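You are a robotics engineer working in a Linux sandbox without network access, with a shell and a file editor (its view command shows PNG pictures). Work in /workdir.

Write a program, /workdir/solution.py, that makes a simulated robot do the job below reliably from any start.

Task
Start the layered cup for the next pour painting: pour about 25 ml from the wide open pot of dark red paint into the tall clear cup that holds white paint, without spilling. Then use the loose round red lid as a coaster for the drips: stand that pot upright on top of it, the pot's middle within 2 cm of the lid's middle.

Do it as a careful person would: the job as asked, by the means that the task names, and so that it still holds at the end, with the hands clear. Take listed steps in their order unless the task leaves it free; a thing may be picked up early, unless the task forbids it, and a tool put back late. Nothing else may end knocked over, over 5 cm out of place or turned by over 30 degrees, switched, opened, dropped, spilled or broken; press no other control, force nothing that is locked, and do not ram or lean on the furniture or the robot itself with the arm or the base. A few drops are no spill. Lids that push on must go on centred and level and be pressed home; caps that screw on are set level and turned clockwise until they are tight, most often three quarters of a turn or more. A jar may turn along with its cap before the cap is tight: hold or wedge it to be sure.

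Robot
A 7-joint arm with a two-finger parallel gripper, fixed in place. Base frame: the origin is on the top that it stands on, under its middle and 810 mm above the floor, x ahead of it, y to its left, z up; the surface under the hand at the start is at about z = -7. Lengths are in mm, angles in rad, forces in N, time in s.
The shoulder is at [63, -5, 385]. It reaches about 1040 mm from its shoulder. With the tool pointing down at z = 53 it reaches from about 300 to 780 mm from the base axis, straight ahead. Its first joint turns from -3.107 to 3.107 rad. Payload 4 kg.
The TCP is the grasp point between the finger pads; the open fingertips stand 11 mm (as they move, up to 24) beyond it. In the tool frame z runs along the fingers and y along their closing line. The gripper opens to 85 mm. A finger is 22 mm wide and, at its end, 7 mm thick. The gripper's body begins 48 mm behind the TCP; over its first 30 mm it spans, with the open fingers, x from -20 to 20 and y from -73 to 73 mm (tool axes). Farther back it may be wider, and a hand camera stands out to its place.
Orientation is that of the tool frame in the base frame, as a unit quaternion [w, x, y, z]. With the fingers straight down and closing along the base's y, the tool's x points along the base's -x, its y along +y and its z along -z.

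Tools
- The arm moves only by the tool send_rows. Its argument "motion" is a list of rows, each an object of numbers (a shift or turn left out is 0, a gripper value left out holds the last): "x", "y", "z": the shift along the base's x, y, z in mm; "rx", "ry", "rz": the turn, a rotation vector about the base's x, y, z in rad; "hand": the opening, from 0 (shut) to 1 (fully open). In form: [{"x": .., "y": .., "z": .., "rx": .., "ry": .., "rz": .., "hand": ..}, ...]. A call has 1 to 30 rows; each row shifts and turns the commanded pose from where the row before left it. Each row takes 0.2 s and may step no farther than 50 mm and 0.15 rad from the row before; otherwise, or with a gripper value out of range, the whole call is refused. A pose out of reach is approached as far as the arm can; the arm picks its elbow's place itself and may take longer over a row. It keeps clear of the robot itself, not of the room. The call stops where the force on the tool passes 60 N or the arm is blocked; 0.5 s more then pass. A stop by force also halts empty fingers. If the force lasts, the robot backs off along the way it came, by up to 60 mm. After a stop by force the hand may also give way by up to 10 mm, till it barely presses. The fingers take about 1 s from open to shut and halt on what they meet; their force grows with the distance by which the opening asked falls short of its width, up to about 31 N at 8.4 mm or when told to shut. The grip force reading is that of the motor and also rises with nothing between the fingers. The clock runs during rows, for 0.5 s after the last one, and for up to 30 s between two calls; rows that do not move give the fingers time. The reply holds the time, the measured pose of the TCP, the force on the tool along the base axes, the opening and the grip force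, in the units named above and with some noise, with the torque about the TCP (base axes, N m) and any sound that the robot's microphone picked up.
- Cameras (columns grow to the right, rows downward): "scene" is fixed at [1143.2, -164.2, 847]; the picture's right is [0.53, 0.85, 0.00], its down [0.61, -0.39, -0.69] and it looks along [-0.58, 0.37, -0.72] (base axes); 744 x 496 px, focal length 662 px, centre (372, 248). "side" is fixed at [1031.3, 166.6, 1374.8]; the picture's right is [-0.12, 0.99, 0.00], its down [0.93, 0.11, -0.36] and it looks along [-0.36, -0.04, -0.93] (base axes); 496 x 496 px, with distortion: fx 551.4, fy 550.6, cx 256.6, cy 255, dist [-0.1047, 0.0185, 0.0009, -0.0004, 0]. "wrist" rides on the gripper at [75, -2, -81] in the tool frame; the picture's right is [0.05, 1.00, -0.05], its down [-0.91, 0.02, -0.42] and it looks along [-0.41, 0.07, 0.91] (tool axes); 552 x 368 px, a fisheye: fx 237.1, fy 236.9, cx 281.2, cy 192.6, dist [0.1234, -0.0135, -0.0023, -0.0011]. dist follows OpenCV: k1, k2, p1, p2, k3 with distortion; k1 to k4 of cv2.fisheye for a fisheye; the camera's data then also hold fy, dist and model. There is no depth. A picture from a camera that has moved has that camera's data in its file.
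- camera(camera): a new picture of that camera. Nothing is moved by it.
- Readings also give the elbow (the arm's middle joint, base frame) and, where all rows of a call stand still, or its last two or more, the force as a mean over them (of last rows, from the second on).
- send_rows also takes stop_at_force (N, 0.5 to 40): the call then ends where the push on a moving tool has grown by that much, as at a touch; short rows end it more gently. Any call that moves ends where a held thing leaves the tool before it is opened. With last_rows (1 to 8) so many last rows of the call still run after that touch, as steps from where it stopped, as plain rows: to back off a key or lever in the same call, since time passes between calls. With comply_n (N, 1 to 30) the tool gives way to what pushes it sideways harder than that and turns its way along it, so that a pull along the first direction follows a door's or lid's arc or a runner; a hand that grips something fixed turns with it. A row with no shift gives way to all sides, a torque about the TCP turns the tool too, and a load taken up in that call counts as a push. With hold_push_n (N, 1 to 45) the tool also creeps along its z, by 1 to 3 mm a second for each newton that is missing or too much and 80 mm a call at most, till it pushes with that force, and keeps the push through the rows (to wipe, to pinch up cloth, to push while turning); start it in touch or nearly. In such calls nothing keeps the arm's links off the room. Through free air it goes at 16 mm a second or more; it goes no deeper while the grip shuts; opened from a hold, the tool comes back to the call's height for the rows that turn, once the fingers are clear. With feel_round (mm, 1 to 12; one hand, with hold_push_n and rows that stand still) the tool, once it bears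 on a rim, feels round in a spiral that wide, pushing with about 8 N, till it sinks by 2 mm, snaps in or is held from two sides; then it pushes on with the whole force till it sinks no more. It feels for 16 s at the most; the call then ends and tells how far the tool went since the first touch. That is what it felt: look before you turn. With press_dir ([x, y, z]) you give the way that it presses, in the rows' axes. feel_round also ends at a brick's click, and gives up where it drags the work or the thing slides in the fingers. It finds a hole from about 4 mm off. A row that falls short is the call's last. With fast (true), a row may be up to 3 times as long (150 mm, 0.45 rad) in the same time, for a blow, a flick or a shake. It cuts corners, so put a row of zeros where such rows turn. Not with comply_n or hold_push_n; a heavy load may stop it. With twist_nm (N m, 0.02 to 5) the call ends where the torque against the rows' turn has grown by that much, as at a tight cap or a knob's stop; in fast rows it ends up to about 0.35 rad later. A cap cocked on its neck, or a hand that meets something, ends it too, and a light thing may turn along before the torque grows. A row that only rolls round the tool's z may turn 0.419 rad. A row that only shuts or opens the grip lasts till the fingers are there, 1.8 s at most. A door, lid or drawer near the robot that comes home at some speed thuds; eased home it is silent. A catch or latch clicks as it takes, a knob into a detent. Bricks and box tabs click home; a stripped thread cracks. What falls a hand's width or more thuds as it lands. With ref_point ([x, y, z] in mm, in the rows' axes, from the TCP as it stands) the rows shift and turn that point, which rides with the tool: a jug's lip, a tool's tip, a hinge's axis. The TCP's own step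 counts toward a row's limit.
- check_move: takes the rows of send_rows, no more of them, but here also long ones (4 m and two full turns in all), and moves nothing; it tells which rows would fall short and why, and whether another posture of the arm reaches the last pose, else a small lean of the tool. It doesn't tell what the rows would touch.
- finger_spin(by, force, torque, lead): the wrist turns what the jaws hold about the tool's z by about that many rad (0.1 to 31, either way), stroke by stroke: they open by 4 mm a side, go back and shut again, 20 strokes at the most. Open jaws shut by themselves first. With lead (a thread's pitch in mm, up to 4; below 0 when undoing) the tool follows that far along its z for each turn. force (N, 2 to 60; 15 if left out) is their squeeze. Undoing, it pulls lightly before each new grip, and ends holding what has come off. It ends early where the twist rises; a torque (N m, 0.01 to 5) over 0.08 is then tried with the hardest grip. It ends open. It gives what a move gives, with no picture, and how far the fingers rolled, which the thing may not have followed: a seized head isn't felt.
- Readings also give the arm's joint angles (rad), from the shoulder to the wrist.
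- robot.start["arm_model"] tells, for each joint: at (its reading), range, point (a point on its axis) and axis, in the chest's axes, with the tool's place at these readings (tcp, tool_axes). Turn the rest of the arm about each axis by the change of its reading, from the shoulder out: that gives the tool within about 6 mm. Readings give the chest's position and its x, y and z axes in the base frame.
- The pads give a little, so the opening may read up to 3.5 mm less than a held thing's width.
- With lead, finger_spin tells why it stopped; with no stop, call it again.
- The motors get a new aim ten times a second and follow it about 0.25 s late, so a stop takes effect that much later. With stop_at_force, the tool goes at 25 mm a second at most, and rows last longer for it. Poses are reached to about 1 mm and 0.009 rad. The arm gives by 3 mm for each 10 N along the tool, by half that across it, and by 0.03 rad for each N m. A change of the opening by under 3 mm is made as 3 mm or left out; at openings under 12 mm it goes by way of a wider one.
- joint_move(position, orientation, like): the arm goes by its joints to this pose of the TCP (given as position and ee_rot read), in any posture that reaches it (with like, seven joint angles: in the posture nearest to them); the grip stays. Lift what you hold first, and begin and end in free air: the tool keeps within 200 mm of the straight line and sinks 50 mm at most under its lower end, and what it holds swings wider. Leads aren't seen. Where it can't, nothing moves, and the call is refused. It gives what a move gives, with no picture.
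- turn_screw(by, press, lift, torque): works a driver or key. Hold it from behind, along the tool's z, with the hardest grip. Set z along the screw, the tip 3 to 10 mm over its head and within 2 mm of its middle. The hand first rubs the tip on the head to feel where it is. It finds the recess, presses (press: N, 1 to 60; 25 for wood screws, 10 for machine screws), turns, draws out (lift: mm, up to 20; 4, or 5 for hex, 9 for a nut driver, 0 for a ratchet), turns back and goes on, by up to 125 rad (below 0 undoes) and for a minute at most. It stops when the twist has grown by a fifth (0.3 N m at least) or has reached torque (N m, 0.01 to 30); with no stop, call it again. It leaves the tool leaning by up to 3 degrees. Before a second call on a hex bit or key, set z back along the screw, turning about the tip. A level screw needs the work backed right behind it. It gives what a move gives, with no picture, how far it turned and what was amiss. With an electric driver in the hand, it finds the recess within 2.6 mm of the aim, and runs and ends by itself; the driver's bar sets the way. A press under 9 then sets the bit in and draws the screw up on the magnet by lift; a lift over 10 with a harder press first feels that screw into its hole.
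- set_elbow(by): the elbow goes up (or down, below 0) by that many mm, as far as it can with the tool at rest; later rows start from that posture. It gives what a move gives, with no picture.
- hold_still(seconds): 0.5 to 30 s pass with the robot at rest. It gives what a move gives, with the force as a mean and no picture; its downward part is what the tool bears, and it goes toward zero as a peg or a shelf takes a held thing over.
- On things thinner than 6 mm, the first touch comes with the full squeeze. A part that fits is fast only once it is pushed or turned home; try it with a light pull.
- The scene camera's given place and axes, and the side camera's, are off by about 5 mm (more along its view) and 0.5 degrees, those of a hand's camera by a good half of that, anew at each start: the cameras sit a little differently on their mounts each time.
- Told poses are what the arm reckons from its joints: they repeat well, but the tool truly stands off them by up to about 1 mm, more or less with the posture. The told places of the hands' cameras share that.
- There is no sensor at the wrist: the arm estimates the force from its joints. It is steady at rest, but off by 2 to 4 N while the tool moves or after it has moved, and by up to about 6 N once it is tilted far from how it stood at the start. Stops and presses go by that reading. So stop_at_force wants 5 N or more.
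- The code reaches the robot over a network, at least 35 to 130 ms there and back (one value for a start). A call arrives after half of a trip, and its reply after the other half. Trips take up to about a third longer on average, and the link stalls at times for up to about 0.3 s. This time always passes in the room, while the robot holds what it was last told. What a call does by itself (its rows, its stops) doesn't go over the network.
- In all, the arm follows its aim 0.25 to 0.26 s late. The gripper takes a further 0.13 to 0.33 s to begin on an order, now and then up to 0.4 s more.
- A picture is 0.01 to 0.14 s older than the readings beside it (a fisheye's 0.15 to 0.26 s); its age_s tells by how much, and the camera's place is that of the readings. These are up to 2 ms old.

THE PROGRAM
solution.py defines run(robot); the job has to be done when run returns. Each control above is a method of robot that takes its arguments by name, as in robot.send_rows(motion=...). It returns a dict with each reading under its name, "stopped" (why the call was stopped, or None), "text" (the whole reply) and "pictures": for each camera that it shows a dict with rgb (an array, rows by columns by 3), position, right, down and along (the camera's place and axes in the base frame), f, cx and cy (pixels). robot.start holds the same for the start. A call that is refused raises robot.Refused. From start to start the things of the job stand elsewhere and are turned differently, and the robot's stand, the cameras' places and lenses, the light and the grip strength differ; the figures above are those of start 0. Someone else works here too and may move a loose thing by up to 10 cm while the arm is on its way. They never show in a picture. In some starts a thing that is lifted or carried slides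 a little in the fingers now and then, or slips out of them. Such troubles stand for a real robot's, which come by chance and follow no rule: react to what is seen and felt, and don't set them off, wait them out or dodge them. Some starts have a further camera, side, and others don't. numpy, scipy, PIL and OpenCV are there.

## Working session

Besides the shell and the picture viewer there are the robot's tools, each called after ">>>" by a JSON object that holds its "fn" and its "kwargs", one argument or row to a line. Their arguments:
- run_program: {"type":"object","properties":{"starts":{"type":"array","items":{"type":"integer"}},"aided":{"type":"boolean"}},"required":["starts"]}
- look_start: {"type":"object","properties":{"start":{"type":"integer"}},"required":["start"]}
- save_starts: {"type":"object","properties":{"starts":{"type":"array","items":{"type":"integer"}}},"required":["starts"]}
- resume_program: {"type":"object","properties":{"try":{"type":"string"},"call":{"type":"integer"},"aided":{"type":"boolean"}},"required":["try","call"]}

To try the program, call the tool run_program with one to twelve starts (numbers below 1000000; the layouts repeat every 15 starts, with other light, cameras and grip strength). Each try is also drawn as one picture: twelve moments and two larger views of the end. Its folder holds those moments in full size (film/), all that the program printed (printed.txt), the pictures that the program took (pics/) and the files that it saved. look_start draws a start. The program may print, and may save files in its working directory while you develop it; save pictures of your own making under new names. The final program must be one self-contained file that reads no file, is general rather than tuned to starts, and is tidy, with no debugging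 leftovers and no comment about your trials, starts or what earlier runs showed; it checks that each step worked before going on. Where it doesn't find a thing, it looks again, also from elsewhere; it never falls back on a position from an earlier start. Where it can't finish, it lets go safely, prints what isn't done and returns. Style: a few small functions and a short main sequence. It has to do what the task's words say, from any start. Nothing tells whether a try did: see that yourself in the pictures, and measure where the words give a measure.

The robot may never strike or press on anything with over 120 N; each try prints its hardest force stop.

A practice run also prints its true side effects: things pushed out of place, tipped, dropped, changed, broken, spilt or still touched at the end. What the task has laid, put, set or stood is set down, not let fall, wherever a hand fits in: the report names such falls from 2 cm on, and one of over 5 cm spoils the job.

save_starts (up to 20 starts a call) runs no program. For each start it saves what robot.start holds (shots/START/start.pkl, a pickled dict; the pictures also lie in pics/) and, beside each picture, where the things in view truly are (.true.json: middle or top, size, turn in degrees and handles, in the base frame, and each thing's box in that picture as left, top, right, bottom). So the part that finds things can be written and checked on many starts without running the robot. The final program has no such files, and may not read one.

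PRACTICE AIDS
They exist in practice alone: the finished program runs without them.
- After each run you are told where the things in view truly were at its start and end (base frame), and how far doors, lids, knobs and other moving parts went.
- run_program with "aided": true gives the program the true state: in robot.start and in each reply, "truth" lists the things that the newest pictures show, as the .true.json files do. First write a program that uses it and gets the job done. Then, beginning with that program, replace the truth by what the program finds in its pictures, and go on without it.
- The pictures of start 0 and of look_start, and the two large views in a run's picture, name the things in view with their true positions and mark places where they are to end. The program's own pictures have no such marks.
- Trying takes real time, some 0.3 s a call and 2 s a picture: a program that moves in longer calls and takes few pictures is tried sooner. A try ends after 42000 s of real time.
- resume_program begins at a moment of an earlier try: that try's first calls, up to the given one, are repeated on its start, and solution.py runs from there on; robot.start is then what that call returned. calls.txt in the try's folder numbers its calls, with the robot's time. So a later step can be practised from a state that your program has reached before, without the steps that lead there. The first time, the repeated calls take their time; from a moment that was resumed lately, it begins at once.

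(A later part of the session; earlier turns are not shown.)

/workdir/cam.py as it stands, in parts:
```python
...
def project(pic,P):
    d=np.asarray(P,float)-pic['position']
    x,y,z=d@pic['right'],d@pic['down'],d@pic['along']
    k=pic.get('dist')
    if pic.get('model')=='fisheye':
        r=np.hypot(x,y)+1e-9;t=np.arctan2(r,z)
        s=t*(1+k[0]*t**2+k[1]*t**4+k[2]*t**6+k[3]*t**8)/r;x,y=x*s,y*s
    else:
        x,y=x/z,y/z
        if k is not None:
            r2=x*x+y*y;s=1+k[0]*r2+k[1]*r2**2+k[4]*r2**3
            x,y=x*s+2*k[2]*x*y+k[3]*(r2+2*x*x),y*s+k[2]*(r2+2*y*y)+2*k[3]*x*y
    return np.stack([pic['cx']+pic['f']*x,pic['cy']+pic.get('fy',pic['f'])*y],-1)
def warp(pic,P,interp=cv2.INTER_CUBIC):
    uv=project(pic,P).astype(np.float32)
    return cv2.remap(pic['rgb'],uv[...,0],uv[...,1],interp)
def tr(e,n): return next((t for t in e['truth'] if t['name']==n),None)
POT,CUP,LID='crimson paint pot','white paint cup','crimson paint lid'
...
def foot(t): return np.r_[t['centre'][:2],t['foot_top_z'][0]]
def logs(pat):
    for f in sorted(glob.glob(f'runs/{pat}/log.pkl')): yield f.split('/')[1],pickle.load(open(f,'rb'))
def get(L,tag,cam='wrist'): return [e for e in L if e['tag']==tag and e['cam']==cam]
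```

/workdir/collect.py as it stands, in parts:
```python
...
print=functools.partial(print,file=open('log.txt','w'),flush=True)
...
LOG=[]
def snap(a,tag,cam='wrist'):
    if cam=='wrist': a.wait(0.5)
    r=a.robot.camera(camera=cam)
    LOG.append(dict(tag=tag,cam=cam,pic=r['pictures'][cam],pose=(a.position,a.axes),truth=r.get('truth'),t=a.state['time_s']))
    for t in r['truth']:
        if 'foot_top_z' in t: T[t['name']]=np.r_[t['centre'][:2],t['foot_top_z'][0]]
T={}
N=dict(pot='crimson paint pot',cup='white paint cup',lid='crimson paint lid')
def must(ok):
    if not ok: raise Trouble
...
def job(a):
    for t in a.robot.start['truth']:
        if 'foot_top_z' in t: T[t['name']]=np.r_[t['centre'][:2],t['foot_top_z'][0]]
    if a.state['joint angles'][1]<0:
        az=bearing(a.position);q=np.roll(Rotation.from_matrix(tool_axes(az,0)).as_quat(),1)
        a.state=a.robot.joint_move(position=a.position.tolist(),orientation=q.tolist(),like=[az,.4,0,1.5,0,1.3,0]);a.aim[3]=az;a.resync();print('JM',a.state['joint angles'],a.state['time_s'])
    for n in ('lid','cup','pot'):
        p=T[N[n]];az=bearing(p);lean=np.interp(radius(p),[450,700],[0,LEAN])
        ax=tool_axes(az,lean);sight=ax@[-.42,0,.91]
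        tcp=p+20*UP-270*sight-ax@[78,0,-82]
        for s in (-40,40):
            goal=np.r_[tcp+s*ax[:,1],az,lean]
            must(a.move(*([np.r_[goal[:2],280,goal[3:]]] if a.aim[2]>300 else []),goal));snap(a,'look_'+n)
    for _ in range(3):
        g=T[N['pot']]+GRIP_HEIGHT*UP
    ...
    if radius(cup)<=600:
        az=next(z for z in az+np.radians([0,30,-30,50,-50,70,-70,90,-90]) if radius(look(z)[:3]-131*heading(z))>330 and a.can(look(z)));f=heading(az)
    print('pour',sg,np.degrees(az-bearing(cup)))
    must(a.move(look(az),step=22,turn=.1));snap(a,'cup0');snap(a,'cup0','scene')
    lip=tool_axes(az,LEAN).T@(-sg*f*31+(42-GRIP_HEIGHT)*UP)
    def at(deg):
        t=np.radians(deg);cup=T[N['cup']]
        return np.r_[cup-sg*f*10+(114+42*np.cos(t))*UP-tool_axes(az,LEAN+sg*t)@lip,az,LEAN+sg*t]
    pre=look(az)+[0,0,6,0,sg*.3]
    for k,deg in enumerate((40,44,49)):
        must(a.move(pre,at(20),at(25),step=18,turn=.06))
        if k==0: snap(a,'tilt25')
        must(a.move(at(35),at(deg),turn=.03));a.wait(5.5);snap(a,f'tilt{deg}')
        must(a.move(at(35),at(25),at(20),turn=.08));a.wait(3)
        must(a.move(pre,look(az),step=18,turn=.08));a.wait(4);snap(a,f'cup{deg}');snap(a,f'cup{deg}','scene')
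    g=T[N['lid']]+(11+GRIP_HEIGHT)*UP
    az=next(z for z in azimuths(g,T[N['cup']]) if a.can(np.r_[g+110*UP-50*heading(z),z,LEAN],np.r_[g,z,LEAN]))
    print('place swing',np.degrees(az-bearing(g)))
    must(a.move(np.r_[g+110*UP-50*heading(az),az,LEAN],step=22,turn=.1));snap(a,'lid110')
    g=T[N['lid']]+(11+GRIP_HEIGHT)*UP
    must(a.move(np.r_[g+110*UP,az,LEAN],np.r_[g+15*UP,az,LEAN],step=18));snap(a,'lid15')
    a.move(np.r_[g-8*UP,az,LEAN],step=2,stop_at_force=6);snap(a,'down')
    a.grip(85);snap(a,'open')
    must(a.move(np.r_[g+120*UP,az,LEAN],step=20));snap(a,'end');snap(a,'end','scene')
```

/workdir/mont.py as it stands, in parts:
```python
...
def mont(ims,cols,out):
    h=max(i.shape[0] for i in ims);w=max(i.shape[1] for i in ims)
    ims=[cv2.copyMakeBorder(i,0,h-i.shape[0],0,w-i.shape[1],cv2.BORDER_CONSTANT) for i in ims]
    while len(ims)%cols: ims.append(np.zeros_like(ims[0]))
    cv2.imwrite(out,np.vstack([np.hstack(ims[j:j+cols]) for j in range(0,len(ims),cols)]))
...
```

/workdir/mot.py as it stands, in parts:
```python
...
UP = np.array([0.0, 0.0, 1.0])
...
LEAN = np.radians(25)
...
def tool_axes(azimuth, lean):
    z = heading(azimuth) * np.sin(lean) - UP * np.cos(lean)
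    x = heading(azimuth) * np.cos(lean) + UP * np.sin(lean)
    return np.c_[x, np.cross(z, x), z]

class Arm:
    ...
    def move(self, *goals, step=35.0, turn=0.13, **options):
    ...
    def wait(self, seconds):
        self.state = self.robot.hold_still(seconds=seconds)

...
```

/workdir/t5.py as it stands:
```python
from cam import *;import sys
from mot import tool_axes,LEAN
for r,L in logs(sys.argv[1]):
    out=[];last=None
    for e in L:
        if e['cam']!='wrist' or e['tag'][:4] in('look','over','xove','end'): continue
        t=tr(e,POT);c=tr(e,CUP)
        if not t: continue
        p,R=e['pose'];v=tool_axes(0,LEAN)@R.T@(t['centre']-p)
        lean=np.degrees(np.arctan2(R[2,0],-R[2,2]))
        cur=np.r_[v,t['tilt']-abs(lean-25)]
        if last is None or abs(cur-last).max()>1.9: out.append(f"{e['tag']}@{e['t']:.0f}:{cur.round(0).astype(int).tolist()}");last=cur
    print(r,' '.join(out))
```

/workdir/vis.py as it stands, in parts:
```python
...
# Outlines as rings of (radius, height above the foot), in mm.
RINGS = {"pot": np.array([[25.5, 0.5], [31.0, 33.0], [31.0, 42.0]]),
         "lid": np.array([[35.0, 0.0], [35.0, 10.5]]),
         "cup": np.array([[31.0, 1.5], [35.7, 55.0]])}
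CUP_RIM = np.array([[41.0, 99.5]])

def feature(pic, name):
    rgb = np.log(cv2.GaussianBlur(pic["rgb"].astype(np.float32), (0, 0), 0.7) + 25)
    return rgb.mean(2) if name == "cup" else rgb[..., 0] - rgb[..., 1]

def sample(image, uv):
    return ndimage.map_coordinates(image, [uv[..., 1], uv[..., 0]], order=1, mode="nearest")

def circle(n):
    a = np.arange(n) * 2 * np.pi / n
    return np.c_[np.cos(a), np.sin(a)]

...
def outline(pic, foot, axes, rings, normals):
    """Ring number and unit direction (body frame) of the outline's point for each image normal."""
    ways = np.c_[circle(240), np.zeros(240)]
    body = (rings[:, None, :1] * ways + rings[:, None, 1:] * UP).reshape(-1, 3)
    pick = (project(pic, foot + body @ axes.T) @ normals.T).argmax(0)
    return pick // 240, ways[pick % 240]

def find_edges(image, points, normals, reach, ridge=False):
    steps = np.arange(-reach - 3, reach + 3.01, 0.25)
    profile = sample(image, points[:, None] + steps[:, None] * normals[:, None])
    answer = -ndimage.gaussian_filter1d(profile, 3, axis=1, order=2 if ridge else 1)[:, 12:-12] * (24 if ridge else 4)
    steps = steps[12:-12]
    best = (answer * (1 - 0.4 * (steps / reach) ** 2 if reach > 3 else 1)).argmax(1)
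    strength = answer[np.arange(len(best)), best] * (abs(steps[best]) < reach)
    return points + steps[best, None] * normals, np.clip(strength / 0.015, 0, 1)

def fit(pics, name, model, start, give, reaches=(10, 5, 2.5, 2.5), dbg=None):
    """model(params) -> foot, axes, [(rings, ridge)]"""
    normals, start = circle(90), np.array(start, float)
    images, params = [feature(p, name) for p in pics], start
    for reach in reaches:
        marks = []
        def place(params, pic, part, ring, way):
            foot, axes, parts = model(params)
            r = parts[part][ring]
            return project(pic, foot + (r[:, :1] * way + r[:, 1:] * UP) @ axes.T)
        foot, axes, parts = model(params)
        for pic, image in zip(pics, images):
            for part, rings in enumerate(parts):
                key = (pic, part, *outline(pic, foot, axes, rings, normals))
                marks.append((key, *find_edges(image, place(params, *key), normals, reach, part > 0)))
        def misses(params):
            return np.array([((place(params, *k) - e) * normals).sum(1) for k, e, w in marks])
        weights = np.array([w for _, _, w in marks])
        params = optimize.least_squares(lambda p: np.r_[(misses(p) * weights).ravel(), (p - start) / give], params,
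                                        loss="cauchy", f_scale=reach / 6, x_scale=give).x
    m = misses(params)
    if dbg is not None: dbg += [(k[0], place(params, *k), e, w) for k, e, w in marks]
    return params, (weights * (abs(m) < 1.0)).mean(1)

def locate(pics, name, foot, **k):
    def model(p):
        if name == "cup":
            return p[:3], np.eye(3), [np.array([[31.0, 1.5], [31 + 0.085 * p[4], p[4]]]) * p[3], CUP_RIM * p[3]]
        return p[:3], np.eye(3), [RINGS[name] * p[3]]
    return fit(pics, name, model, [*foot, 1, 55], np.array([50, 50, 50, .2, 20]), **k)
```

```bash
cd /workdir
cat > cal.py <<'E'
from cam import *;import vis;from vis import *;import sys
name=sys.argv[1];N=dict(pot=POT,lid=LID,cup=CUP)[name]
tags=dict(pot=['look_pot','over120','over55','over0'],lid=['look_lid'],cup=['look_cup','cup0'])[name]
D=[(r,[e for t in tags for e in get(L,t)]) for r,L in logs('01[01]*')]
def shape(s):
    if name=='pot': return [np.array([[s[0],.5],[s[1],s[2]],[s[3],41.7]])]
    if name=='lid': return [np.array([[s[0],0],[s[1],10.5]])]
    return [np.array([[s[0],1.5],[s[1],s[2]]]),np.array([[s[3],99.5]])]
s0=dict(pot=[25.5,31.3,33,31,0],lid=[35,35,0,0,0],cup=[31.5,36.5,57,42,0])[name]
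x=np.r_[s0,np.zeros(9*len(D))];nr=circle(60)
def mod(e,c):
    R=e['pose'][1];p=dict(e['pic']);p['position']=p['position']+R@c[:3];M=Rot.from_rotvec(R@c[3:6]/500).as_matrix()
    for k in('right','down','along'): p[k]=M@p[k]
    return p,foot(tr(e,N))+c[6:]
for reach in (12,4,2.5):
    M=[]
    for i,(r,es) in enumerate(D):
        for e in es:
            pic,f=mod(e,x[5+9*i:14+9*i]);im=feature(pic,name)
            for k,rings in enumerate(shape(x)):
                ring,way=outline(pic,f,np.eye(3),rings,nr);rr=rings[ring]
                M.append((i,e,k,ring,way,*find_edges(im,project(pic,f+rr[:,:1]*way+rr[:,1:]*UP),nr,reach,k>0)))
    def res(x):
        o=[]
        for i,e,k,ring,way,ed,w in M:
            pic,f=mod(e,x[5+9*i:14+9*i]);rr=shape(x)[k][ring]
            o.append((((project(pic,f+rr[:,:1]*way+rr[:,1:]*UP)-ed)*nr).sum(1)+x[4]*(k==0))*w)
        return np.r_[np.concatenate(o),(x[:5]-s0)*.1,(x[5:].reshape(-1,9)/[3,3,3,2.5,2.5,2.5,.3,.3,.3]).ravel()]
    def rob(x):
        r=res(x);n=len(M)*60;r[:n]=np.sign(r[:n])*reach/6*np.sqrt(np.log1p((r[:n]/(reach/6))**2));return r
    x=optimize.least_squares(rob,x,max_nfev=8).x
print(name,x[:5],np.median(abs(res(x))));C=x[5:].reshape(-1,9);print(C.mean(0),C.std(0))
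pickle.dump({r:c for (r,_),c in zip(D,C)},open(f'cal_{name}.pkl','wb'))
E
export OMP_NUM_THREADS=1; (python3 cal.py pot & python3 cal.py cup; wait; python3 cal.py lid)
```

```text
pot [25.5  32.63 36.31 31.93 -0.94] 0.24867859929480984
[ 1.03  0.08  0.08 -1.56 -0.81 -0.85 -0.03  0.04 -0.01] [1.81 1.6  2.39 1.34 1.51 0.91 0.05 0.22 0.08]
cup [30.   35.72 55.51 41.97  1.1 ] 0.21730016837437632
[ 1.5   0.49 -0.36 -0.47 -1.1  -1.64 -0.01 -0.01 -0.01] [1.79 1.74 2.4  1.24 1.27 1.53 0.16 0.09 0.07]
lid [35. 35.  0. -0.  0.] 0.0
[-0. -0. -0. -0.  0.  0. -0.  0.  0.] [0. 0. 0. 0. 0. 0. 0. 0. 0.]
```

```bash
cd /workdir; sed -i "s/pic\['cx'\]+pic\['f'\]/pic['cx']-.5+pic['f']/; s/pic\['cy'\]+pic.get/pic['cy']-.5+pic.get/" cam.py
python3 - <<'E'
s=open('vis.py').read()
s=s.replace("[[25.5, 0.5], [31.0, 33.0], [31.0, 42.0]]","[[26.5, 0.5], [32.6, 36.0], [31.9, 41.7]]").replace("[[35.0, 0.0], [35.0, 10.5]]","[[35.5, 0.0], [35.5, 10.5]]").replace("[[41.0, 99.5]]","[[42.0, 99.5]]")
s=s.replace("((place(params, *k) - e) * normals).sum(1) for","((place(params, *k) - e) * normals).sum(1) - (0 if name == 'cup' else 0.9) for")
s+='''
def in_hand(pic, tcp, upright, start, reaches=(24, 10, 4, 2.5), **k):
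    """upright: axes of the pot as gripped; params: collar centre (3) and pitch, roll"""
    def model(p):
        axes = upright @ Rotation.from_rotvec([p[3], p[4], 0]).as_matrix()
        return tcp + upright @ p[:3] - 38 * axes[:, 2], axes, [RINGS["pot"]]
    p, q = fit([pic], "pot", model, start, np.array([10, 3, 10, .15, .25]), reaches, **k)
    return p, q[0], model(p)[:2]
'''
open('vis.py','w').write(s)
E
cat > t6.py <<'E'
from cam import *;from vis import *;import sys,time
from mot import tool_axes,LEAN
OUT={}
for r,L in logs(sys.argv[1]):
    p=np.array([-2,0,11,0,0.]);ref=None;E=[];Q=[]
    for j,e in enumerate(L):
        if e['cam']!='wrist' or e['tag'][:4] in('look','over','xove','end','xgri','slip','trou','open'): continue
        t=tr(e,POT);tcp,R=e['pose'];U=R@tool_axes(0,LEAN).T
        t0=time.time();p,q,(f,ax)=in_hand(e['pic'],tcp,U,p);dt=time.time()-t0
        OUT[r,j]=(p,q,f,ax)
        err=np.r_[U.T@(f+21*ax[:,2]-t['centre']),np.degrees(np.arccos(ax[2,2]))-t['tilt']]
        if ref is None: ref=np.r_[err[:3],np.degrees(p[3:])]
        E.append(np.r_[err[:3]-ref[:3],np.degrees(p[3:])-ref[3:]]);Q.append(q)
    E=np.array(E);print(r,'ref',ref.round(1),'sd',E.std(0).round(1),'last',E[-2].round(1),'q',np.min(Q).round(2),round(dt,2))
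pickle.dump(OUT,open('inhand.pkl','wb'))
E
python3 t6.py '01[01]*'
```

```text
010_start0 ref [-3.3 -0.7 -1.5 -0.8 -0.5] sd [0.2 0.4 0.4 0.1 0.1] last [-0.3 -0.1 -1.   0.2 -0.2] q 0.72 0.02
010_start12 ref [-1.   1.   3.6  0.4 -1.3] sd [0.3 1.7 1.7 8.1 8.6] last [-0.6  4.9  2.7 20.4 25.3] q 0.52 0.02
010_start14 ref [ 1.2 -1.9  1.3  0.4 -1.4] sd [0.2 0.4 0.3 0.4 1.1] last [ 0.1 -0.2 -0.5 -0.2  2.2] q 0.67 0.01
010_start16 ref [-1.2  1.8 -1.8  0.7 -1. ] sd [ 1.4  0.9  1.8  4.4 11. ] last [-4.5  0.3  2.8  4.2 33.3] q 0.43 0.03Traceback (most recent call last):
  File "/workdir/t6.py", line 14, in <module>
    E=np.array(E);print(r,'ref',ref.round(1),'sd',E.std(0).round(1),'last',E[-2].round(1),'q',np.min(Q).round(2),round(dt,2))
                                                                           ~^^^^
IndexError: index -2 is out of bounds for axis 0 with size 1
```

```bash
cd /workdir; cat > t6.py <<'E'
from cam import *;from vis import *;import sys,time
from mot import tool_axes,LEAN
OUT={}
for r,L in logs(sys.argv[1]):
    p=np.array([-2,0,11,0,0.]);ref=None;E=[];Q=[];S=[]
    for j,e in enumerate(L):
        if e['cam']!='wrist' or e['tag'][:3] not in('gri','lif','cup','til'): continue
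        t=tr(e,POT);tcp,R=e['pose'];U=R@tool_axes(0,LEAN).T
        p,q,(f,ax)=in_hand(e['pic'],tcp,U,p)
        OUT[r,j]=(p,q,f,ax)
        if ref is None: a0=p[3:].copy()
        ax2=U@Rot.from_rotvec([*(p[3:]-a0),0]).as_matrix()
        err=np.r_[U.T@(f+21*ax[:,2]-t['centre']),np.degrees(np.arccos(ax2[2,2]))-t['tilt']]
        if ref is None: ref=np.r_[err[:3],0]
        E.append(err-ref);Q.append(q)
    E=np.array(E);print(r[2:],'a0',np.degrees(a0).round(1),'maxpos',abs(E).max(0)[:3].round(1),'tilt err',E[:,3].round(1),'q',np.min(Q).round(2))
pickle.dump(OUT,open('inhand.pkl','wb'))
E
python3 t6.py '01[01]*'
cat > t7.py <<'E'
from cam import *;from vis import *;import sys;from mont import mont
H=pickle.load(open('inhand.pkl','rb'));ims=[]
for r,L in logs(sys.argv[1]):
    for j,e in enumerate(L):
        if e['cam']!='wrist' or e['tag'] not in sys.argv[2].split(','): continue
        p,q,f,ax=H[r,j]
        a,z=np.meshgrid(np.radians(np.arange(0,360,1.)),np.arange(44,-4,-.4))
        rr=np.minimum(25.3+.17*z,30.8)
        P=f+np.stack([rr*np.cos(a),rr*np.sin(a),z],-1)@ax.T
        im=warp(e['pic'],P).astype(float);im=(255*(im/np.median(im[...,0])/1.7).clip(0,1)**.7).astype('uint8')[...,::-1].copy()
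        for zz in range(0,45,10): im[int((44-zz)/.4),::30]=(0,255,0)
        cv2.putText(im,r[2:4]+r[9:]+e['tag'],(3,116),0,.35,(0,255,255));ims.append(im)
mont(ims,4,'v/a.png')
E
python3 t7.py '01[01]*' cup0,cup44,cup43
```

```text
0_start0 a0 [-0.8 -0.5] maxpos [0.4 0.8 1. ] tilt err [0.2 0.2 0.1] q 0.72
0_start12 a0 [ 0.4 -1.3] maxpos [0.7 1.  1.7] tilt err [ 0.2  0.9  0.5  0.5  1.8  1.1 -0.4  1.4  0.7  0.7] q 0.69
0_start14 a0 [ 0.4 -1.4] maxpos [0.4 0.9 0.6] tilt err [ 0.2  0.6  0.8 -1.6 -0.5  0.6  0.3  1.1 -1.3  0.5] q 0.67
0_start16 a0 [ 0.7 -1. ] maxpos [1.2 0.7 2.5] tilt err [ 0.2  1.3  1.5  0.4  4.2  0.6  4.3  2.6  4.4 -1.8] q 0.71
0_start3 a0 [-0.6 -0.7] maxpos [0. 0. 0.] tilt err [0.2] q 0.84
0_start4 a0 [ 0.3 -1.2] maxpos [0.5 0.8 0.7] tilt err [ 0.1  1.3  0.5 -1.2  0.4  0.9 -0.7  0.6 -0.8  0.6] q 0.74
1_start0 a0 [-1.3 -0.2] maxpos [1.  0.6 1.1] tilt err [ 0.1  0.8 -0.8 -0.6 -1.1 -0.1 -3.6  3.1  5.8  3.2] q 0.59
1_start10 a0 [ 0.3 -0.2] maxpos [4.3 2.5 1.6] tilt err [ -0.8   4.8   1.2   0.  -23.9  23.  -19.6  19.4 -14.   24.5] q 0.69
1_start11 a0 [ 0.3 -2.5] maxpos [1.2 1.5 1. ] tilt err [ 0.1  0.9  0.9 -1.  -0.5  1.4 -0.6  1.2 -0.3 -0.3] q 0.71
1_start13 a0 [ -4.  -24.4] maxpos [10.5  2.4  6.6] tilt err [  0.3  21.6  20.4 -19.9 -25.1  34.3 -18.   19.9 -20.8  21.2] q 0.27
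1_start16 a0 [ 2.2 -1. ] maxpos [1.3 2.2 2.2] tilt err [ 0.3 -2.8  0.1 -4.6  1.5  3.9  1.3  5.4  6.   6. ] q 0.69
1_start2 a0 [ 0.2 -0.1] maxpos [0.8 1.4 1.3] tilt err [ 0.2  2.2  0.8  1.5 -3.2 -0.5 -1.7  0.7 -0.2 -0.2] q 0.69
1_start3 a0 [-1.2 -0.1] maxpos [1.9 1.9 2.4] tilt err [ 0.1 -0.2  0.8  1.5  3.  -1.  -0.5  2.8  1.1  1.8] q 0.56
1_start5 a0 [ 1.7 39. ] maxpos [0.9 2.  1.6] tilt err [-0.9 -0.2  1.   3.3  3.3  0.4  3.9  1.   6.3  0.8] q 0.63
1_start6 a0 [-0.7 -5.5] maxpos [2.  1.3 1.8] tilt err [ 0.2  4.1  4.1 -3.6 -6.6  3.6 -7.3  3.1 -7.5  3.4] q 0.67
```

View /workdir/v/a.png

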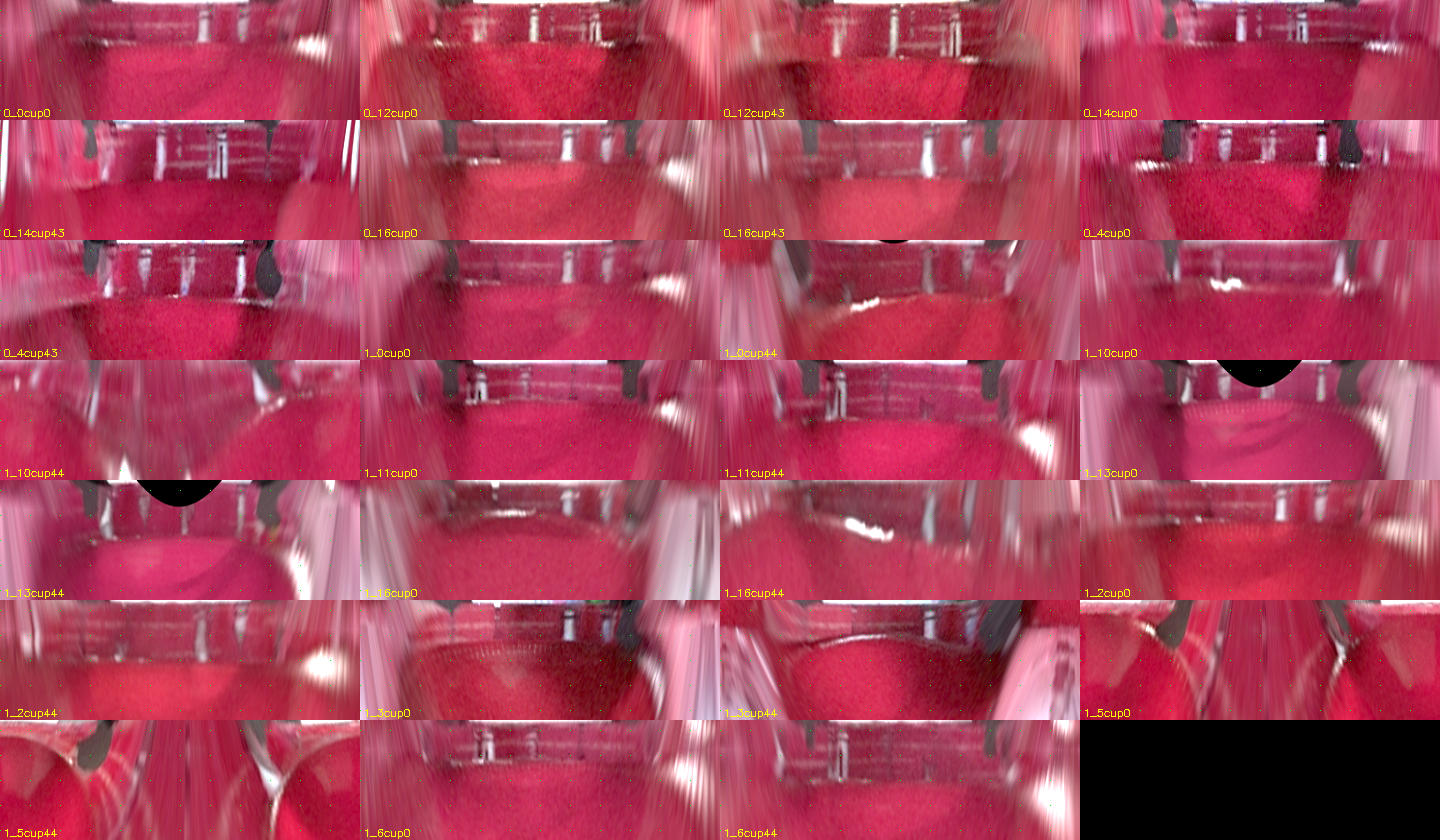

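```bash
cd /workdir; cat > t8.py <<'E'
from cam import *;from vis import *;import sys;from mont import mont
ims=[]
for r,tag in (('010_start16','cup43'),('011_start13','gripped'),('011_start5','gripped'),('011_start10','tilt40')):
    e=get(next(logs(r))[1],tag)[0];pic=e['pic'];u,v=project(pic,np.array(tr(e,POT)['centre'])).astype(int)
    c=pic['rgb'][368-230:,u-110:u+110].astype(np.float32)
    g=lambda x:cv2.cvtColor((255*(x-np.percentile(x,1))/(np.percentile(x,99.5)-np.percentile(x,1))).clip(0,255).astype('uint8'),cv2.COLOR_GRAY2BGR)
    ims.append([(255*(c/200).clip(0,1)**.7).astype('uint8')[...,::-1],g(c[...,0]-c[...,1]),g(np.log((c[...,0]+25)/(c[...,1]+25)))])
mont([cv2.resize(r[k],None,fx=1.6,fy=1.6,interpolation=cv2.INTER_CUBIC) for k in range(3) for r in ims],4,'v/a.png')
E
python3 t8.py
```

```text
(no output)
```

View /workdir/v/a.png

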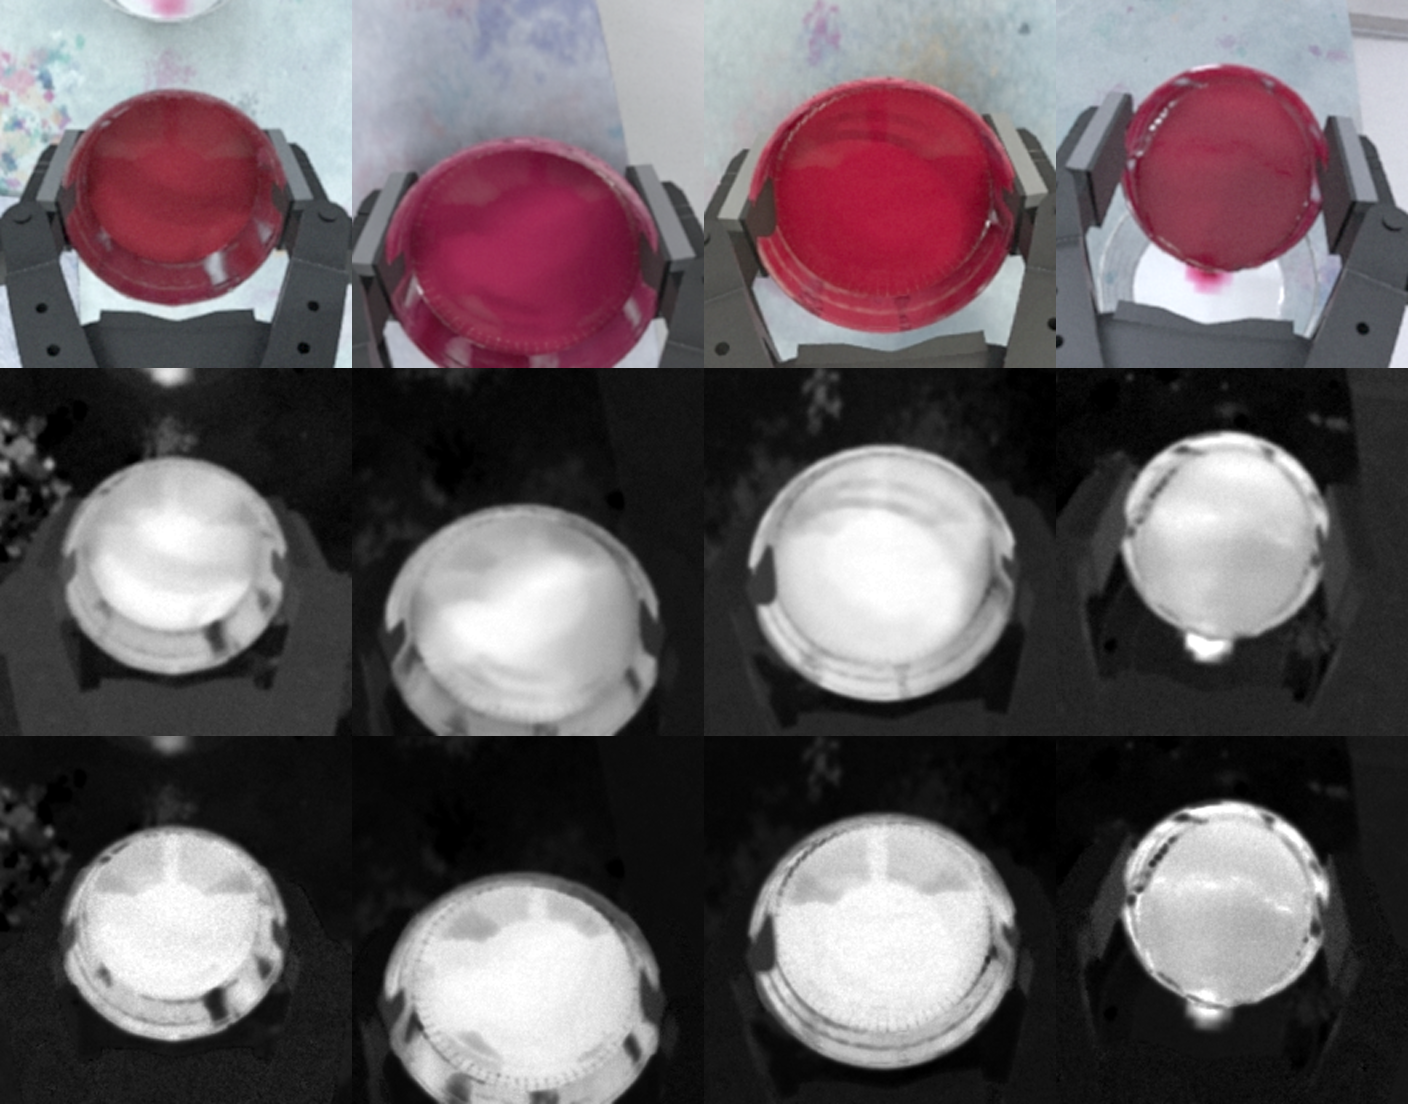

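```bash
cd /workdir; python3 - <<'E'
s=open('vis.py').read()
a=s.index("def feature");b=s.index("def sample")
s=s[:a]+'''def feature(pic, name):
    rgb = cv2.GaussianBlur(pic["rgb"].astype(np.float32), (0, 0), 0.6)
    rgb /= 1.25 * np.percentile(rgb[::4, ::4], 70, axis=(0, 1))
    return rgb[..., 0] if name == "cup" else rgb[..., 0] - rgb[..., 1]

'''+s[b:]
s=s.replace(" - (0 if name == 'cup' else 0.9)","")
s=s.replace("    return points + steps[best, None] * normals, np.clip(strength / 0.015, 0, 1)","    edges = points + steps[best, None] * normals\n    inside = ((edges > 3) & (edges < np.array(image.shape[::-1]) - 4) & (points < np.array(image.shape[::-1]) - 2)).all(1)\n    return edges, np.clip(strength / 0.015, 0, 1) * inside")
open('vis.py','w').write(s)
s=open('cal.py').read()
s=s.replace("x=optimize.least_squares(rob,x,max_nfev=8).x","x=optimize.least_squares(rob,x+1e-3,max_nfev=25).x")
open('cal.py','w').write(s)
E
export OMP_NUM_THREADS=1; (python3 cal.py pot & python3 cal.py cup; python3 cal.py lid; wait)
```

```text
cup [30.04 35.73 55.62 41.96  0.96] 0.18348779198205079
[ 1.67  0.33 -0.27  0.14 -0.57 -1.37 -0.02 -0.01 -0.01] [1.81 1.74 2.39 1.26 1.29 1.58 0.15 0.08 0.07]
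pot [25.75 32.32 37.14 31.86  0.14] 0.1564164935473789
[ 1.18  0.04 -0.18 -0.61  0.34 -0.78  0.    0.07 -0.02] [1.76 1.56 2.38 1.39 1.28 1.17 0.09 0.25 0.08]
lid [36.41 35.56 -0.   -0.    2.17] 0.0
[-0.15 -0.13 -0.26  0.08 -0.07 -0.01  0.   -0.   -0.  ] [0.75 1.01 0.54 0.37 0.35 0.28 0.01 0.01 0.01]
```

```bash
cd /workdir; python3 - <<'E'
s=open('vis.py').read()
s=s.replace("[[26.5, 0.5], [32.6, 36.0], [31.9, 41.7]]","[[25.8, 0.5], [32.4, 37.0], [31.9, 41.7]]").replace("[[31.0, 1.5], [35.7, 55.0]]","[[31.0, 1.5], [36.5, 56.0]]").replace("31 + 0.085 * p[4]","30.9 + 0.1 * p[4]").replace("35.5, 0.0], [35.5","35.3, 0.0], [35.3")
s=s.replace("(p - start) / give]","(p - start) / give * reach / 2.5]").replace('loss="cauchy", f_scale=reach / 6, ','').replace("(misses(p) * weights).ravel()","(soften(misses(p), reach / 6) * weights).ravel()")
s+='''
def soften(miss, scale):
    return np.sign(miss) * scale * np.sqrt(np.log1p((miss / scale) ** 2))
def inner(z): return np.minimum(24.9 + .17 * z, 30.7)
def level_curve(pic, f, ax):
    a = np.radians(np.arange(50, 311, 2.))[None]; lv = np.arange(2, 40, .25)[:, None]
    n = ax[2]; z = lv + 0 * a
    for _ in range(3):
        r = inner(z); z = lv - r * (np.cos(a) * n[0] + np.sin(a) * n[1]) / n[2]
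    uv = project(pic, f + np.stack([r * np.cos(a), r * np.sin(a), z], -1) @ ax.T)
    t = np.gradient(uv, axis=1); nr = t[..., ::-1] * [1, -1]; nr /= np.linalg.norm(nr, axis=-1, keepdims=True)
    im = np.log(pic['rgb'].astype(np.float32) + 25)
    E = 0
    for c in range(3):
        g = cv2.GaussianBlur(im[..., c], (0, 0), .7)
        d = sample(g, uv + nr) - sample(g, uv - nr)
        E = E + ndimage.uniform_filter1d(d, 7, axis=1) ** 2
    E = np.sqrt(E)
    return lv[:, 0], (E / (E + .05)).mean(1)
'''
open('vis.py','w').write(s)
E
python3 t6.py '01[01]*'
cat > t9.py <<'E'
from cam import *;from vis import *;import sys
H=pickle.load(open('inhand.pkl','rb'))
for r,L in logs(sys.argv[1]):
    es=get(L,'look_cup');p,q=locate([e['pic'] for e in es+get(L,'cup0')],'cup',foot(tr(es[0],CUP)));out=[];o2=[];l0=None
    for j,e in enumerate(L):
        if e['cam']!='wrist' or e['tag'][:3]!='cup': continue
        m=lambda c:(np.r_[c[:2],c[3]],np.eye(3),[np.array([[31.0,1.5],[30.9+.1*c[2],c[2]]])*p[3],CUP_RIM*p[3]])
        c,q=fit([e['pic']],'cup',m,[p[0],p[1],p[4]+3,p[2]],np.array([20,20,10,.3]))
        l0=l0 or c[2];out.append(f"{e['tag'][3:]}:{(c[2]-l0)*4.23:.1f}({q[0]:.1f})")
        lv,E=level_curve(e['pic'],*H[r,j][2:]);E[lv>31]=0;z=lv[E.argmax()];o2.append(f"{z:.1f}={(np.pi*inner(np.arange(1.5,z,.01))**2).sum()/1e5:.1f}")
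    print(r[2:],p[3].round(3),l0 and l0.round(1),*out[1:],'| pot',*o2)
E
python3 t9.py '01[01]*'
```

```text
0_start0 a0 [0.6 0.5] maxpos [0.3 0.7 0.8] tilt err [0.2 0.4 0.8] q 0.89
0_start12 a0 [0.1 0.6] maxpos [0.7 0.7 1.1] tilt err [ 0.2  0.1  0.7  0.9  1.6  0.3 -0.3  0.6 -1.   1. ] q 0.76
0_start14 a0 [ 1.4 -0.2] maxpos [0.5 1.  1.1] tilt err [0.2 0.9 1.8 0.4 1.8 1.5 1.5 1.8 1.6 1.7] q 0.74
0_start16 a0 [2.4 0.8] maxpos [0.9 0.9 0.9] tilt err [ 0.2  0.7  1.4  1.7  3.1  1.4  3.9  2.   3.4 -0.8] q 0.85
0_start3 a0 [-0.4  0.5] maxpos [0. 0. 0.] tilt err [0.2] q 0.89
0_start4 a0 [-0.1  1.3] maxpos [1.2 0.9 1.4] tilt err [0.1 0.6 2.3 0.9 2.8 2.2 3.1 2.4 4.  2.3] q 0.7
1_start0 a0 [-0.1  0.9] maxpos [2.2 0.6 1.2] tilt err [ 0.1  0.5 -0.8 -1.1 -1.6  0.4 -4.1  0.7 -5.1  0.3] q 0.64
1_start10 a0 [0.1 1.7] maxpos [0.8 1.2 1.6] tilt err [-0.8  1.5  4.1 -6.7 -5.4  5.9 -2.7  6.8 -2.3  5.5] q 0.79
1_start11 a0 [1.2 0.2] maxpos [0.6 1.4 1. ] tilt err [ 0.1  0.4  1.  -0.3  1.6  0.5  3.7  0.4  2.  -0.6] q 0.76
1_start13 a0 [-6.   9.2] maxpos [ 1.7  1.7 15.4] tilt err [ 0.3  3.3  8.   9.3  9.8 10.3 10.3 10.4  9.7 11.4] q 0.25
1_start16 a0 [1.2 2.6] maxpos [5.7 2.6 2.2] tilt err [ 0.3 -2.7  4.3 21.3 24.5  3.   3.5  4.   8.2  3.9] q 0.49
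1_start2 a0 [-0.9  2.1] maxpos [1.8 1.5 1.8] tilt err [ 0.2  1.7  0.8  0.7  2.5 -0.3  0.4 -0.2 -7.1 -1.4] q 0.68
1_start3 a0 [-0.6  1.4] maxpos [1.7 1.4 1.7] tilt err [ 0.1  0.3 -1.1  1.8  2.  -1.1  1.5  2.1 -1.2  2.7] q 0.58
1_start5 a0 [0.6 0.7] maxpos [1.  1.4 1.3] tilt err [-0.9 -0.6  0.2  1.6  1.7 -0.1  0.7 -0.6 -0.3 -1.4] q 0.69
1_start6 a0 [0.2 0.3] maxpos [0.9 0.9 0.7] tilt err [ 0.2  1.2  1.  -1.3 -3.6 -0.1 -3.  -0.1 -2.1  0.8] q 0.69
0_start0 1.0 56.0 | pot 28.5=64.1
0_start12 1.008 55.6 43:8.0(0.9) 47:8.8(0.9) 51:8.4(0.9) | pot 26.8=59.2 21.8=46.0 19.0=39.1 16.5=32.9
0_start14 1.002 56.1 43:14.9(0.8) 47:16.0(0.8) 51:15.5(0.8) | pot 27.8=62.0 20.5=42.8 18.0=36.6 15.5=30.5
0_start16 1.002 55.9 43:16.4(0.9) 47:16.4(0.9) 51:16.1(1.0) | pot 28.5=64.1 21.2=44.7 18.5=37.8 18.8=38.4
0_start3 1.0 None | pot
0_start4 0.965 55.6 43:9.9(0.9) 47:10.0(0.9) 51:9.8(0.9) | pot 28.2=63.4 20.0=41.6 18.0=36.6 15.2=30.0
1_start0 0.999 55.9 40:9.3(0.9) 44:16.0(0.9) 49:23.9(0.9) | pot 26.8=59.2 23.5=50.6 20.5=42.8 17.8=36.0
1_start10 1.001 56.2 40:46.3(0.1) 44:34.8(0.1) 49:14.2(0.2) | pot 28.5=64.1 26.5=58.6 25.0=54.5 20.8=43.5
1_start11 0.999 56.0 40:9.9(0.8) 44:17.1(0.8) 49:24.3(0.7) | pot 28.0=62.7 22.8=48.6 19.2=39.7 18.2=37.2
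1_start13 0.999 56.4 40:11.6(0.9) 44:17.5(1.0) 49:25.2(0.9) | pot 31.0=71.1 22.0=46.7 20.0=41.6 17.8=36.0
1_start16 0.999 55.8 40:5.3(0.1) 44:-6.6(0.1) 49:5.1(0.2) | pot 25.5=55.9 23.2=49.9 23.2=49.9 23.0=49.2
1_start2 0.998 55.9 40:12.4(0.8) 44:17.8(0.8) 49:26.3(0.8) | pot 29.5=66.9 21.8=46.0 19.2=39.7 16.5=32.9
1_start3 0.999 55.2 40:-0.0(0.9) 44:1.1(0.9) 49:1.0(0.9) | pot 27.2=60.6 25.5=55.9 22.8=48.6 20.2=42.2
1_start5 0.993 56.2 40:6.9(0.8) 44:7.6(0.8) 49:8.5(0.8) | pot 27.8=62.0 22.0=46.7 18.8=38.4 15.8=31.1
1_start6 1.0 56.3 40:12.3(0.8) 44:19.2(0.9) 49:27.1(0.9) | pot 28.8=64.8 21.5=45.4 18.5=37.8 16.8=33.5
```

```bash
cd /workdir; cat > t10.py <<'E'
from cam import *;import sys;from mont import mont
ims=[]
for r in sys.argv[1:]:
    L=next(logs(r))[1]
    for cam in ('wrist','scene'):
      for e in L:
        if e['cam']!=cam or e['tag'][:3]!='cup': continue
        pic=e['pic'];c=np.array(tr(e,CUP)['centre'])+[0,0,10];uv=project(pic,c);w=int(pic['f']/np.linalg.norm(c-pic['position'])*135)
        im=cv2.resize(cv2.getRectSubPix(pic['rgb'],(w,w),tuple(map(float,uv))),(180,180),interpolation=cv2.INTER_CUBIC)[...,::-1].copy()
        cv2.putText(im,r[2:4]+r[9:]+e['tag'],(3,176),0,.4,(0,255,255));ims.append(im)
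mont(ims,8,'v/a.png')
E
python3 t10.py 010_start12 010_start16 010_start14 011_start3 011_start0 011_start6
```

```text
(no output)
```

View /workdir/v/a.png

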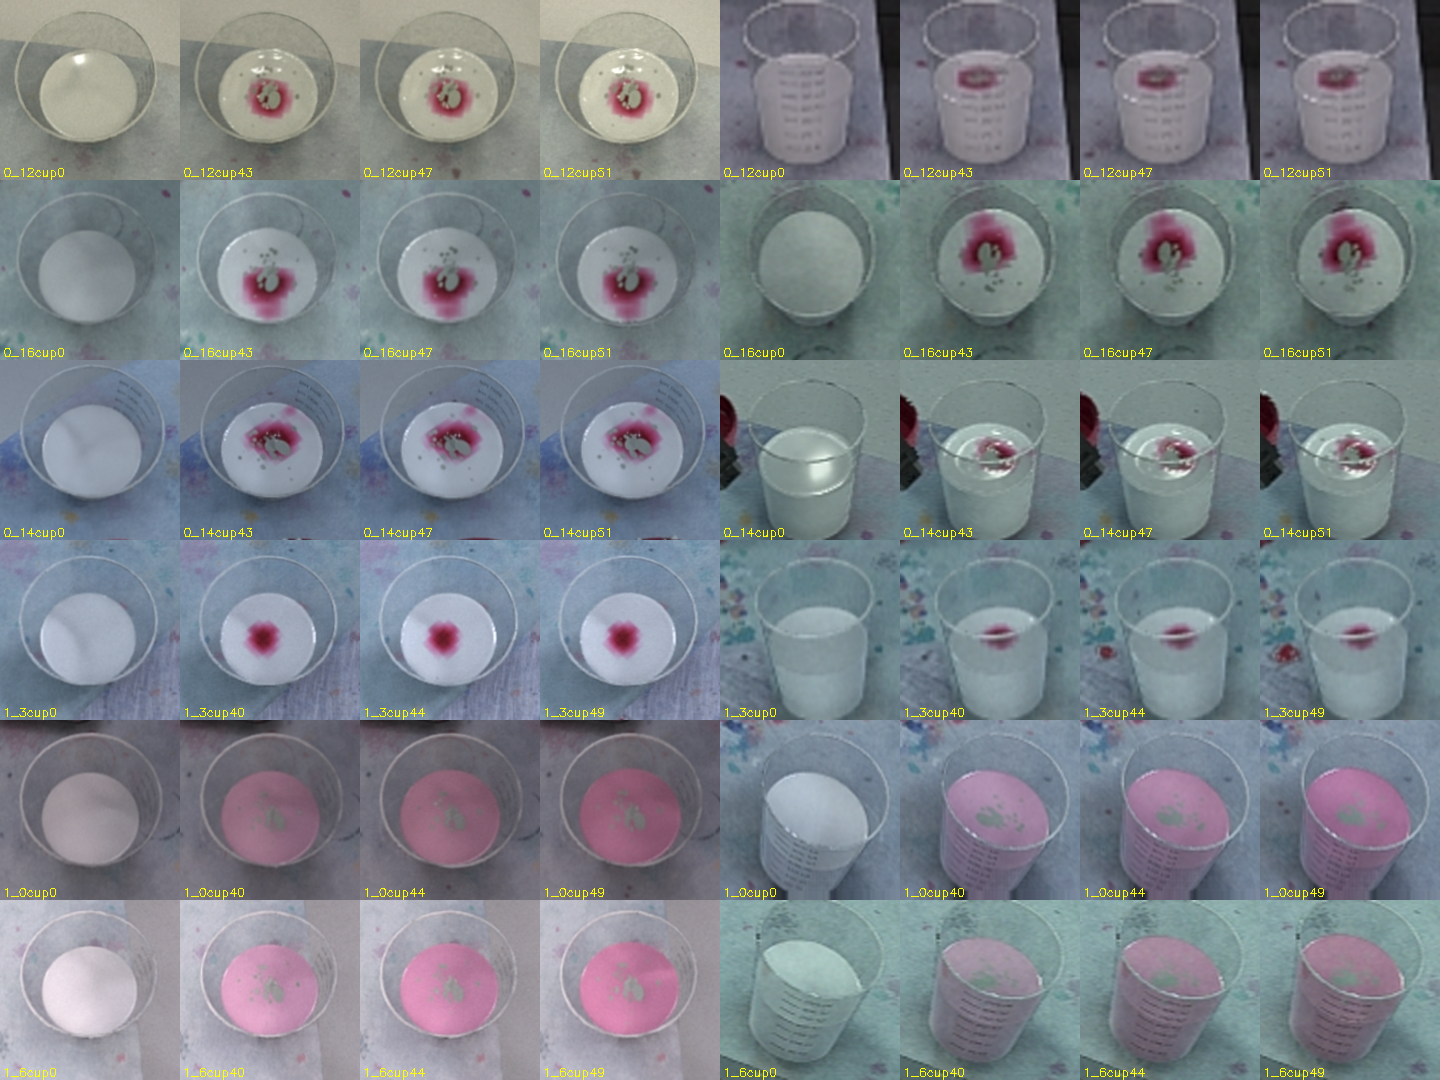

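```bash
cd /workdir
python3 - <<'E'
s=open('collect.py').read()
s=s.replace("for n in ('lid','cup','pot'):","for n in ('pot',):")
a=s.index("    for k,deg in enumerate(");b=s.index("    g=T[N['lid']]+(11")
s=s[:a]+'''    def film(n,tag):
        for i in range(n):
            a.wait(.5)
            for cam in ('scene','wrist'):
                r=a.robot.camera(camera=cam);LOG.append(dict(tag=tag,cam=cam,pic=r['pictures'][cam],pose=(a.position,a.axes),truth=r.get('truth'),t=a.state['time_s']))
    must(a.move(pre,at(20),at(25),step=18,turn=.06));a.wait(1);snap(a,'tilt25')
    must(a.move(at(35),at(48),turn=.06));film(10,'tilt48')
    must(a.move(at(35),at(25),at(20),turn=.12));film(5,'tilt20')
    must(a.move(at(10),at(0),turn=.1));film(5,'tilt0')
    must(a.move(look(az)+[0,0,12,0,0],step=18));film(4,'cup48')
'''+s[b:]
s=s.replace("(114+42","(126+42").replace("[0,0,6,0,sg*.3]","[0,0,18,0,sg*.3]")
open('collect2.py','w').write(s)
E
cat mot.py collect2.py > solution.py
```

```text
(no output)
```

>>> {"fn": "run_program", "kwargs": {
  "starts": [9,19],
  "aided": true
}}

```text
start 9: the program ran to its end; ended at 100 s after 123 calls; force stops 0; side effects: none; picture: runs/012_start9/film.png
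truly, at the start (base frame, mm): crimson paint pot middle [486.0, 0.0, 18.0], turned -1.0 degrees; white paint cup middle [685.0, 26.0, 47.0], turned -91.0 degrees; crimson paint lid middle [358.0, 85.0, 2.0], turned 18.0 degrees
truly, at the end (base frame, mm): crimson paint pot middle [359.0, 86.0, 29.0], turned 172.0 degrees; white paint cup middle [685.0, 26.0, 47.0], turned -91.0 degrees; crimson paint lid middle [358.0, 87.0, 2.0], turned 17.0 degrees; battery pack middle [237.0, 268.0, 29.0], turned 22.0 degrees; blower impeller middle [229.0, 311.0, 55.0], turned to -0.0 degrees (shut 0.0, open 360.0); mini blower middle [259.0, 318.0, 30.0], turned 22.0 degrees; blower switch middle [218.0, 349.0, 54.0], turned to 8.0 degrees (shut 8.0, open -8.0); wet painted panel middle [348.0, 459.0, 14.0], turned -25.0 degrees
truly, parts that move: blower impeller turns from 0 (shut) to 360 (open) degrees: -0 at the start, -0 to -0 on the way, -0 at the end; blower switch turns from 8 (shut) to -8 (open) degrees: 8 at the start, 8 to 8 on the way, 8 at the end

start 19: the program ran to its end; ended at 93 s after 124 calls; force stops 0; side effects: none; picture: runs/012_start19/film.png
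truly, at the start (base frame, mm): crimson paint pot middle [385.0, 308.0, 19.0], turned -13.0 degrees; white paint cup middle [181.0, 207.0, 47.0], turned -135.0 degrees; crimson paint lid middle [627.0, 486.0, 3.0], turned 172.0 degrees
truly, at the end (base frame, mm): crimson paint pot middle [626.0, 483.0, 29.0], turned -61.0 degrees; white paint cup middle [181.0, 207.0, 47.0], turned -135.0 degrees; crimson paint lid middle [627.0, 485.0, 3.0], turned 172.0 degrees; battery pack middle [732.0, 382.0, 30.0], turned -107.0 degrees; blower impeller middle [771.0, 362.0, 56.0], turned to -0.0 degrees (shut 0.0, open 360.0); mini blower middle [758.0, 334.0, 31.0], turned -107.0 degrees; blower switch middle [807.0, 346.0, 55.0], turned to 8.0 degrees (shut 8.0, open -8.0); wet painted panel middle [881.0, 207.0, 14.0], turned -153.0 degrees
truly, parts that move: blower impeller turns from 0 (shut) to 360 (open) degrees: -0 at the start, -0 to -0 on the way, -0 at the end; blower switch turns from 8 (shut) to -8 (open) degrees: 8 at the start, 8 to 8 on the way, 8 at the end; kitchen scale tare button slides from 0 (shut) to 2 (open) mm: -0 at the start, -0 to -0 on the way, -0 at the end
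```

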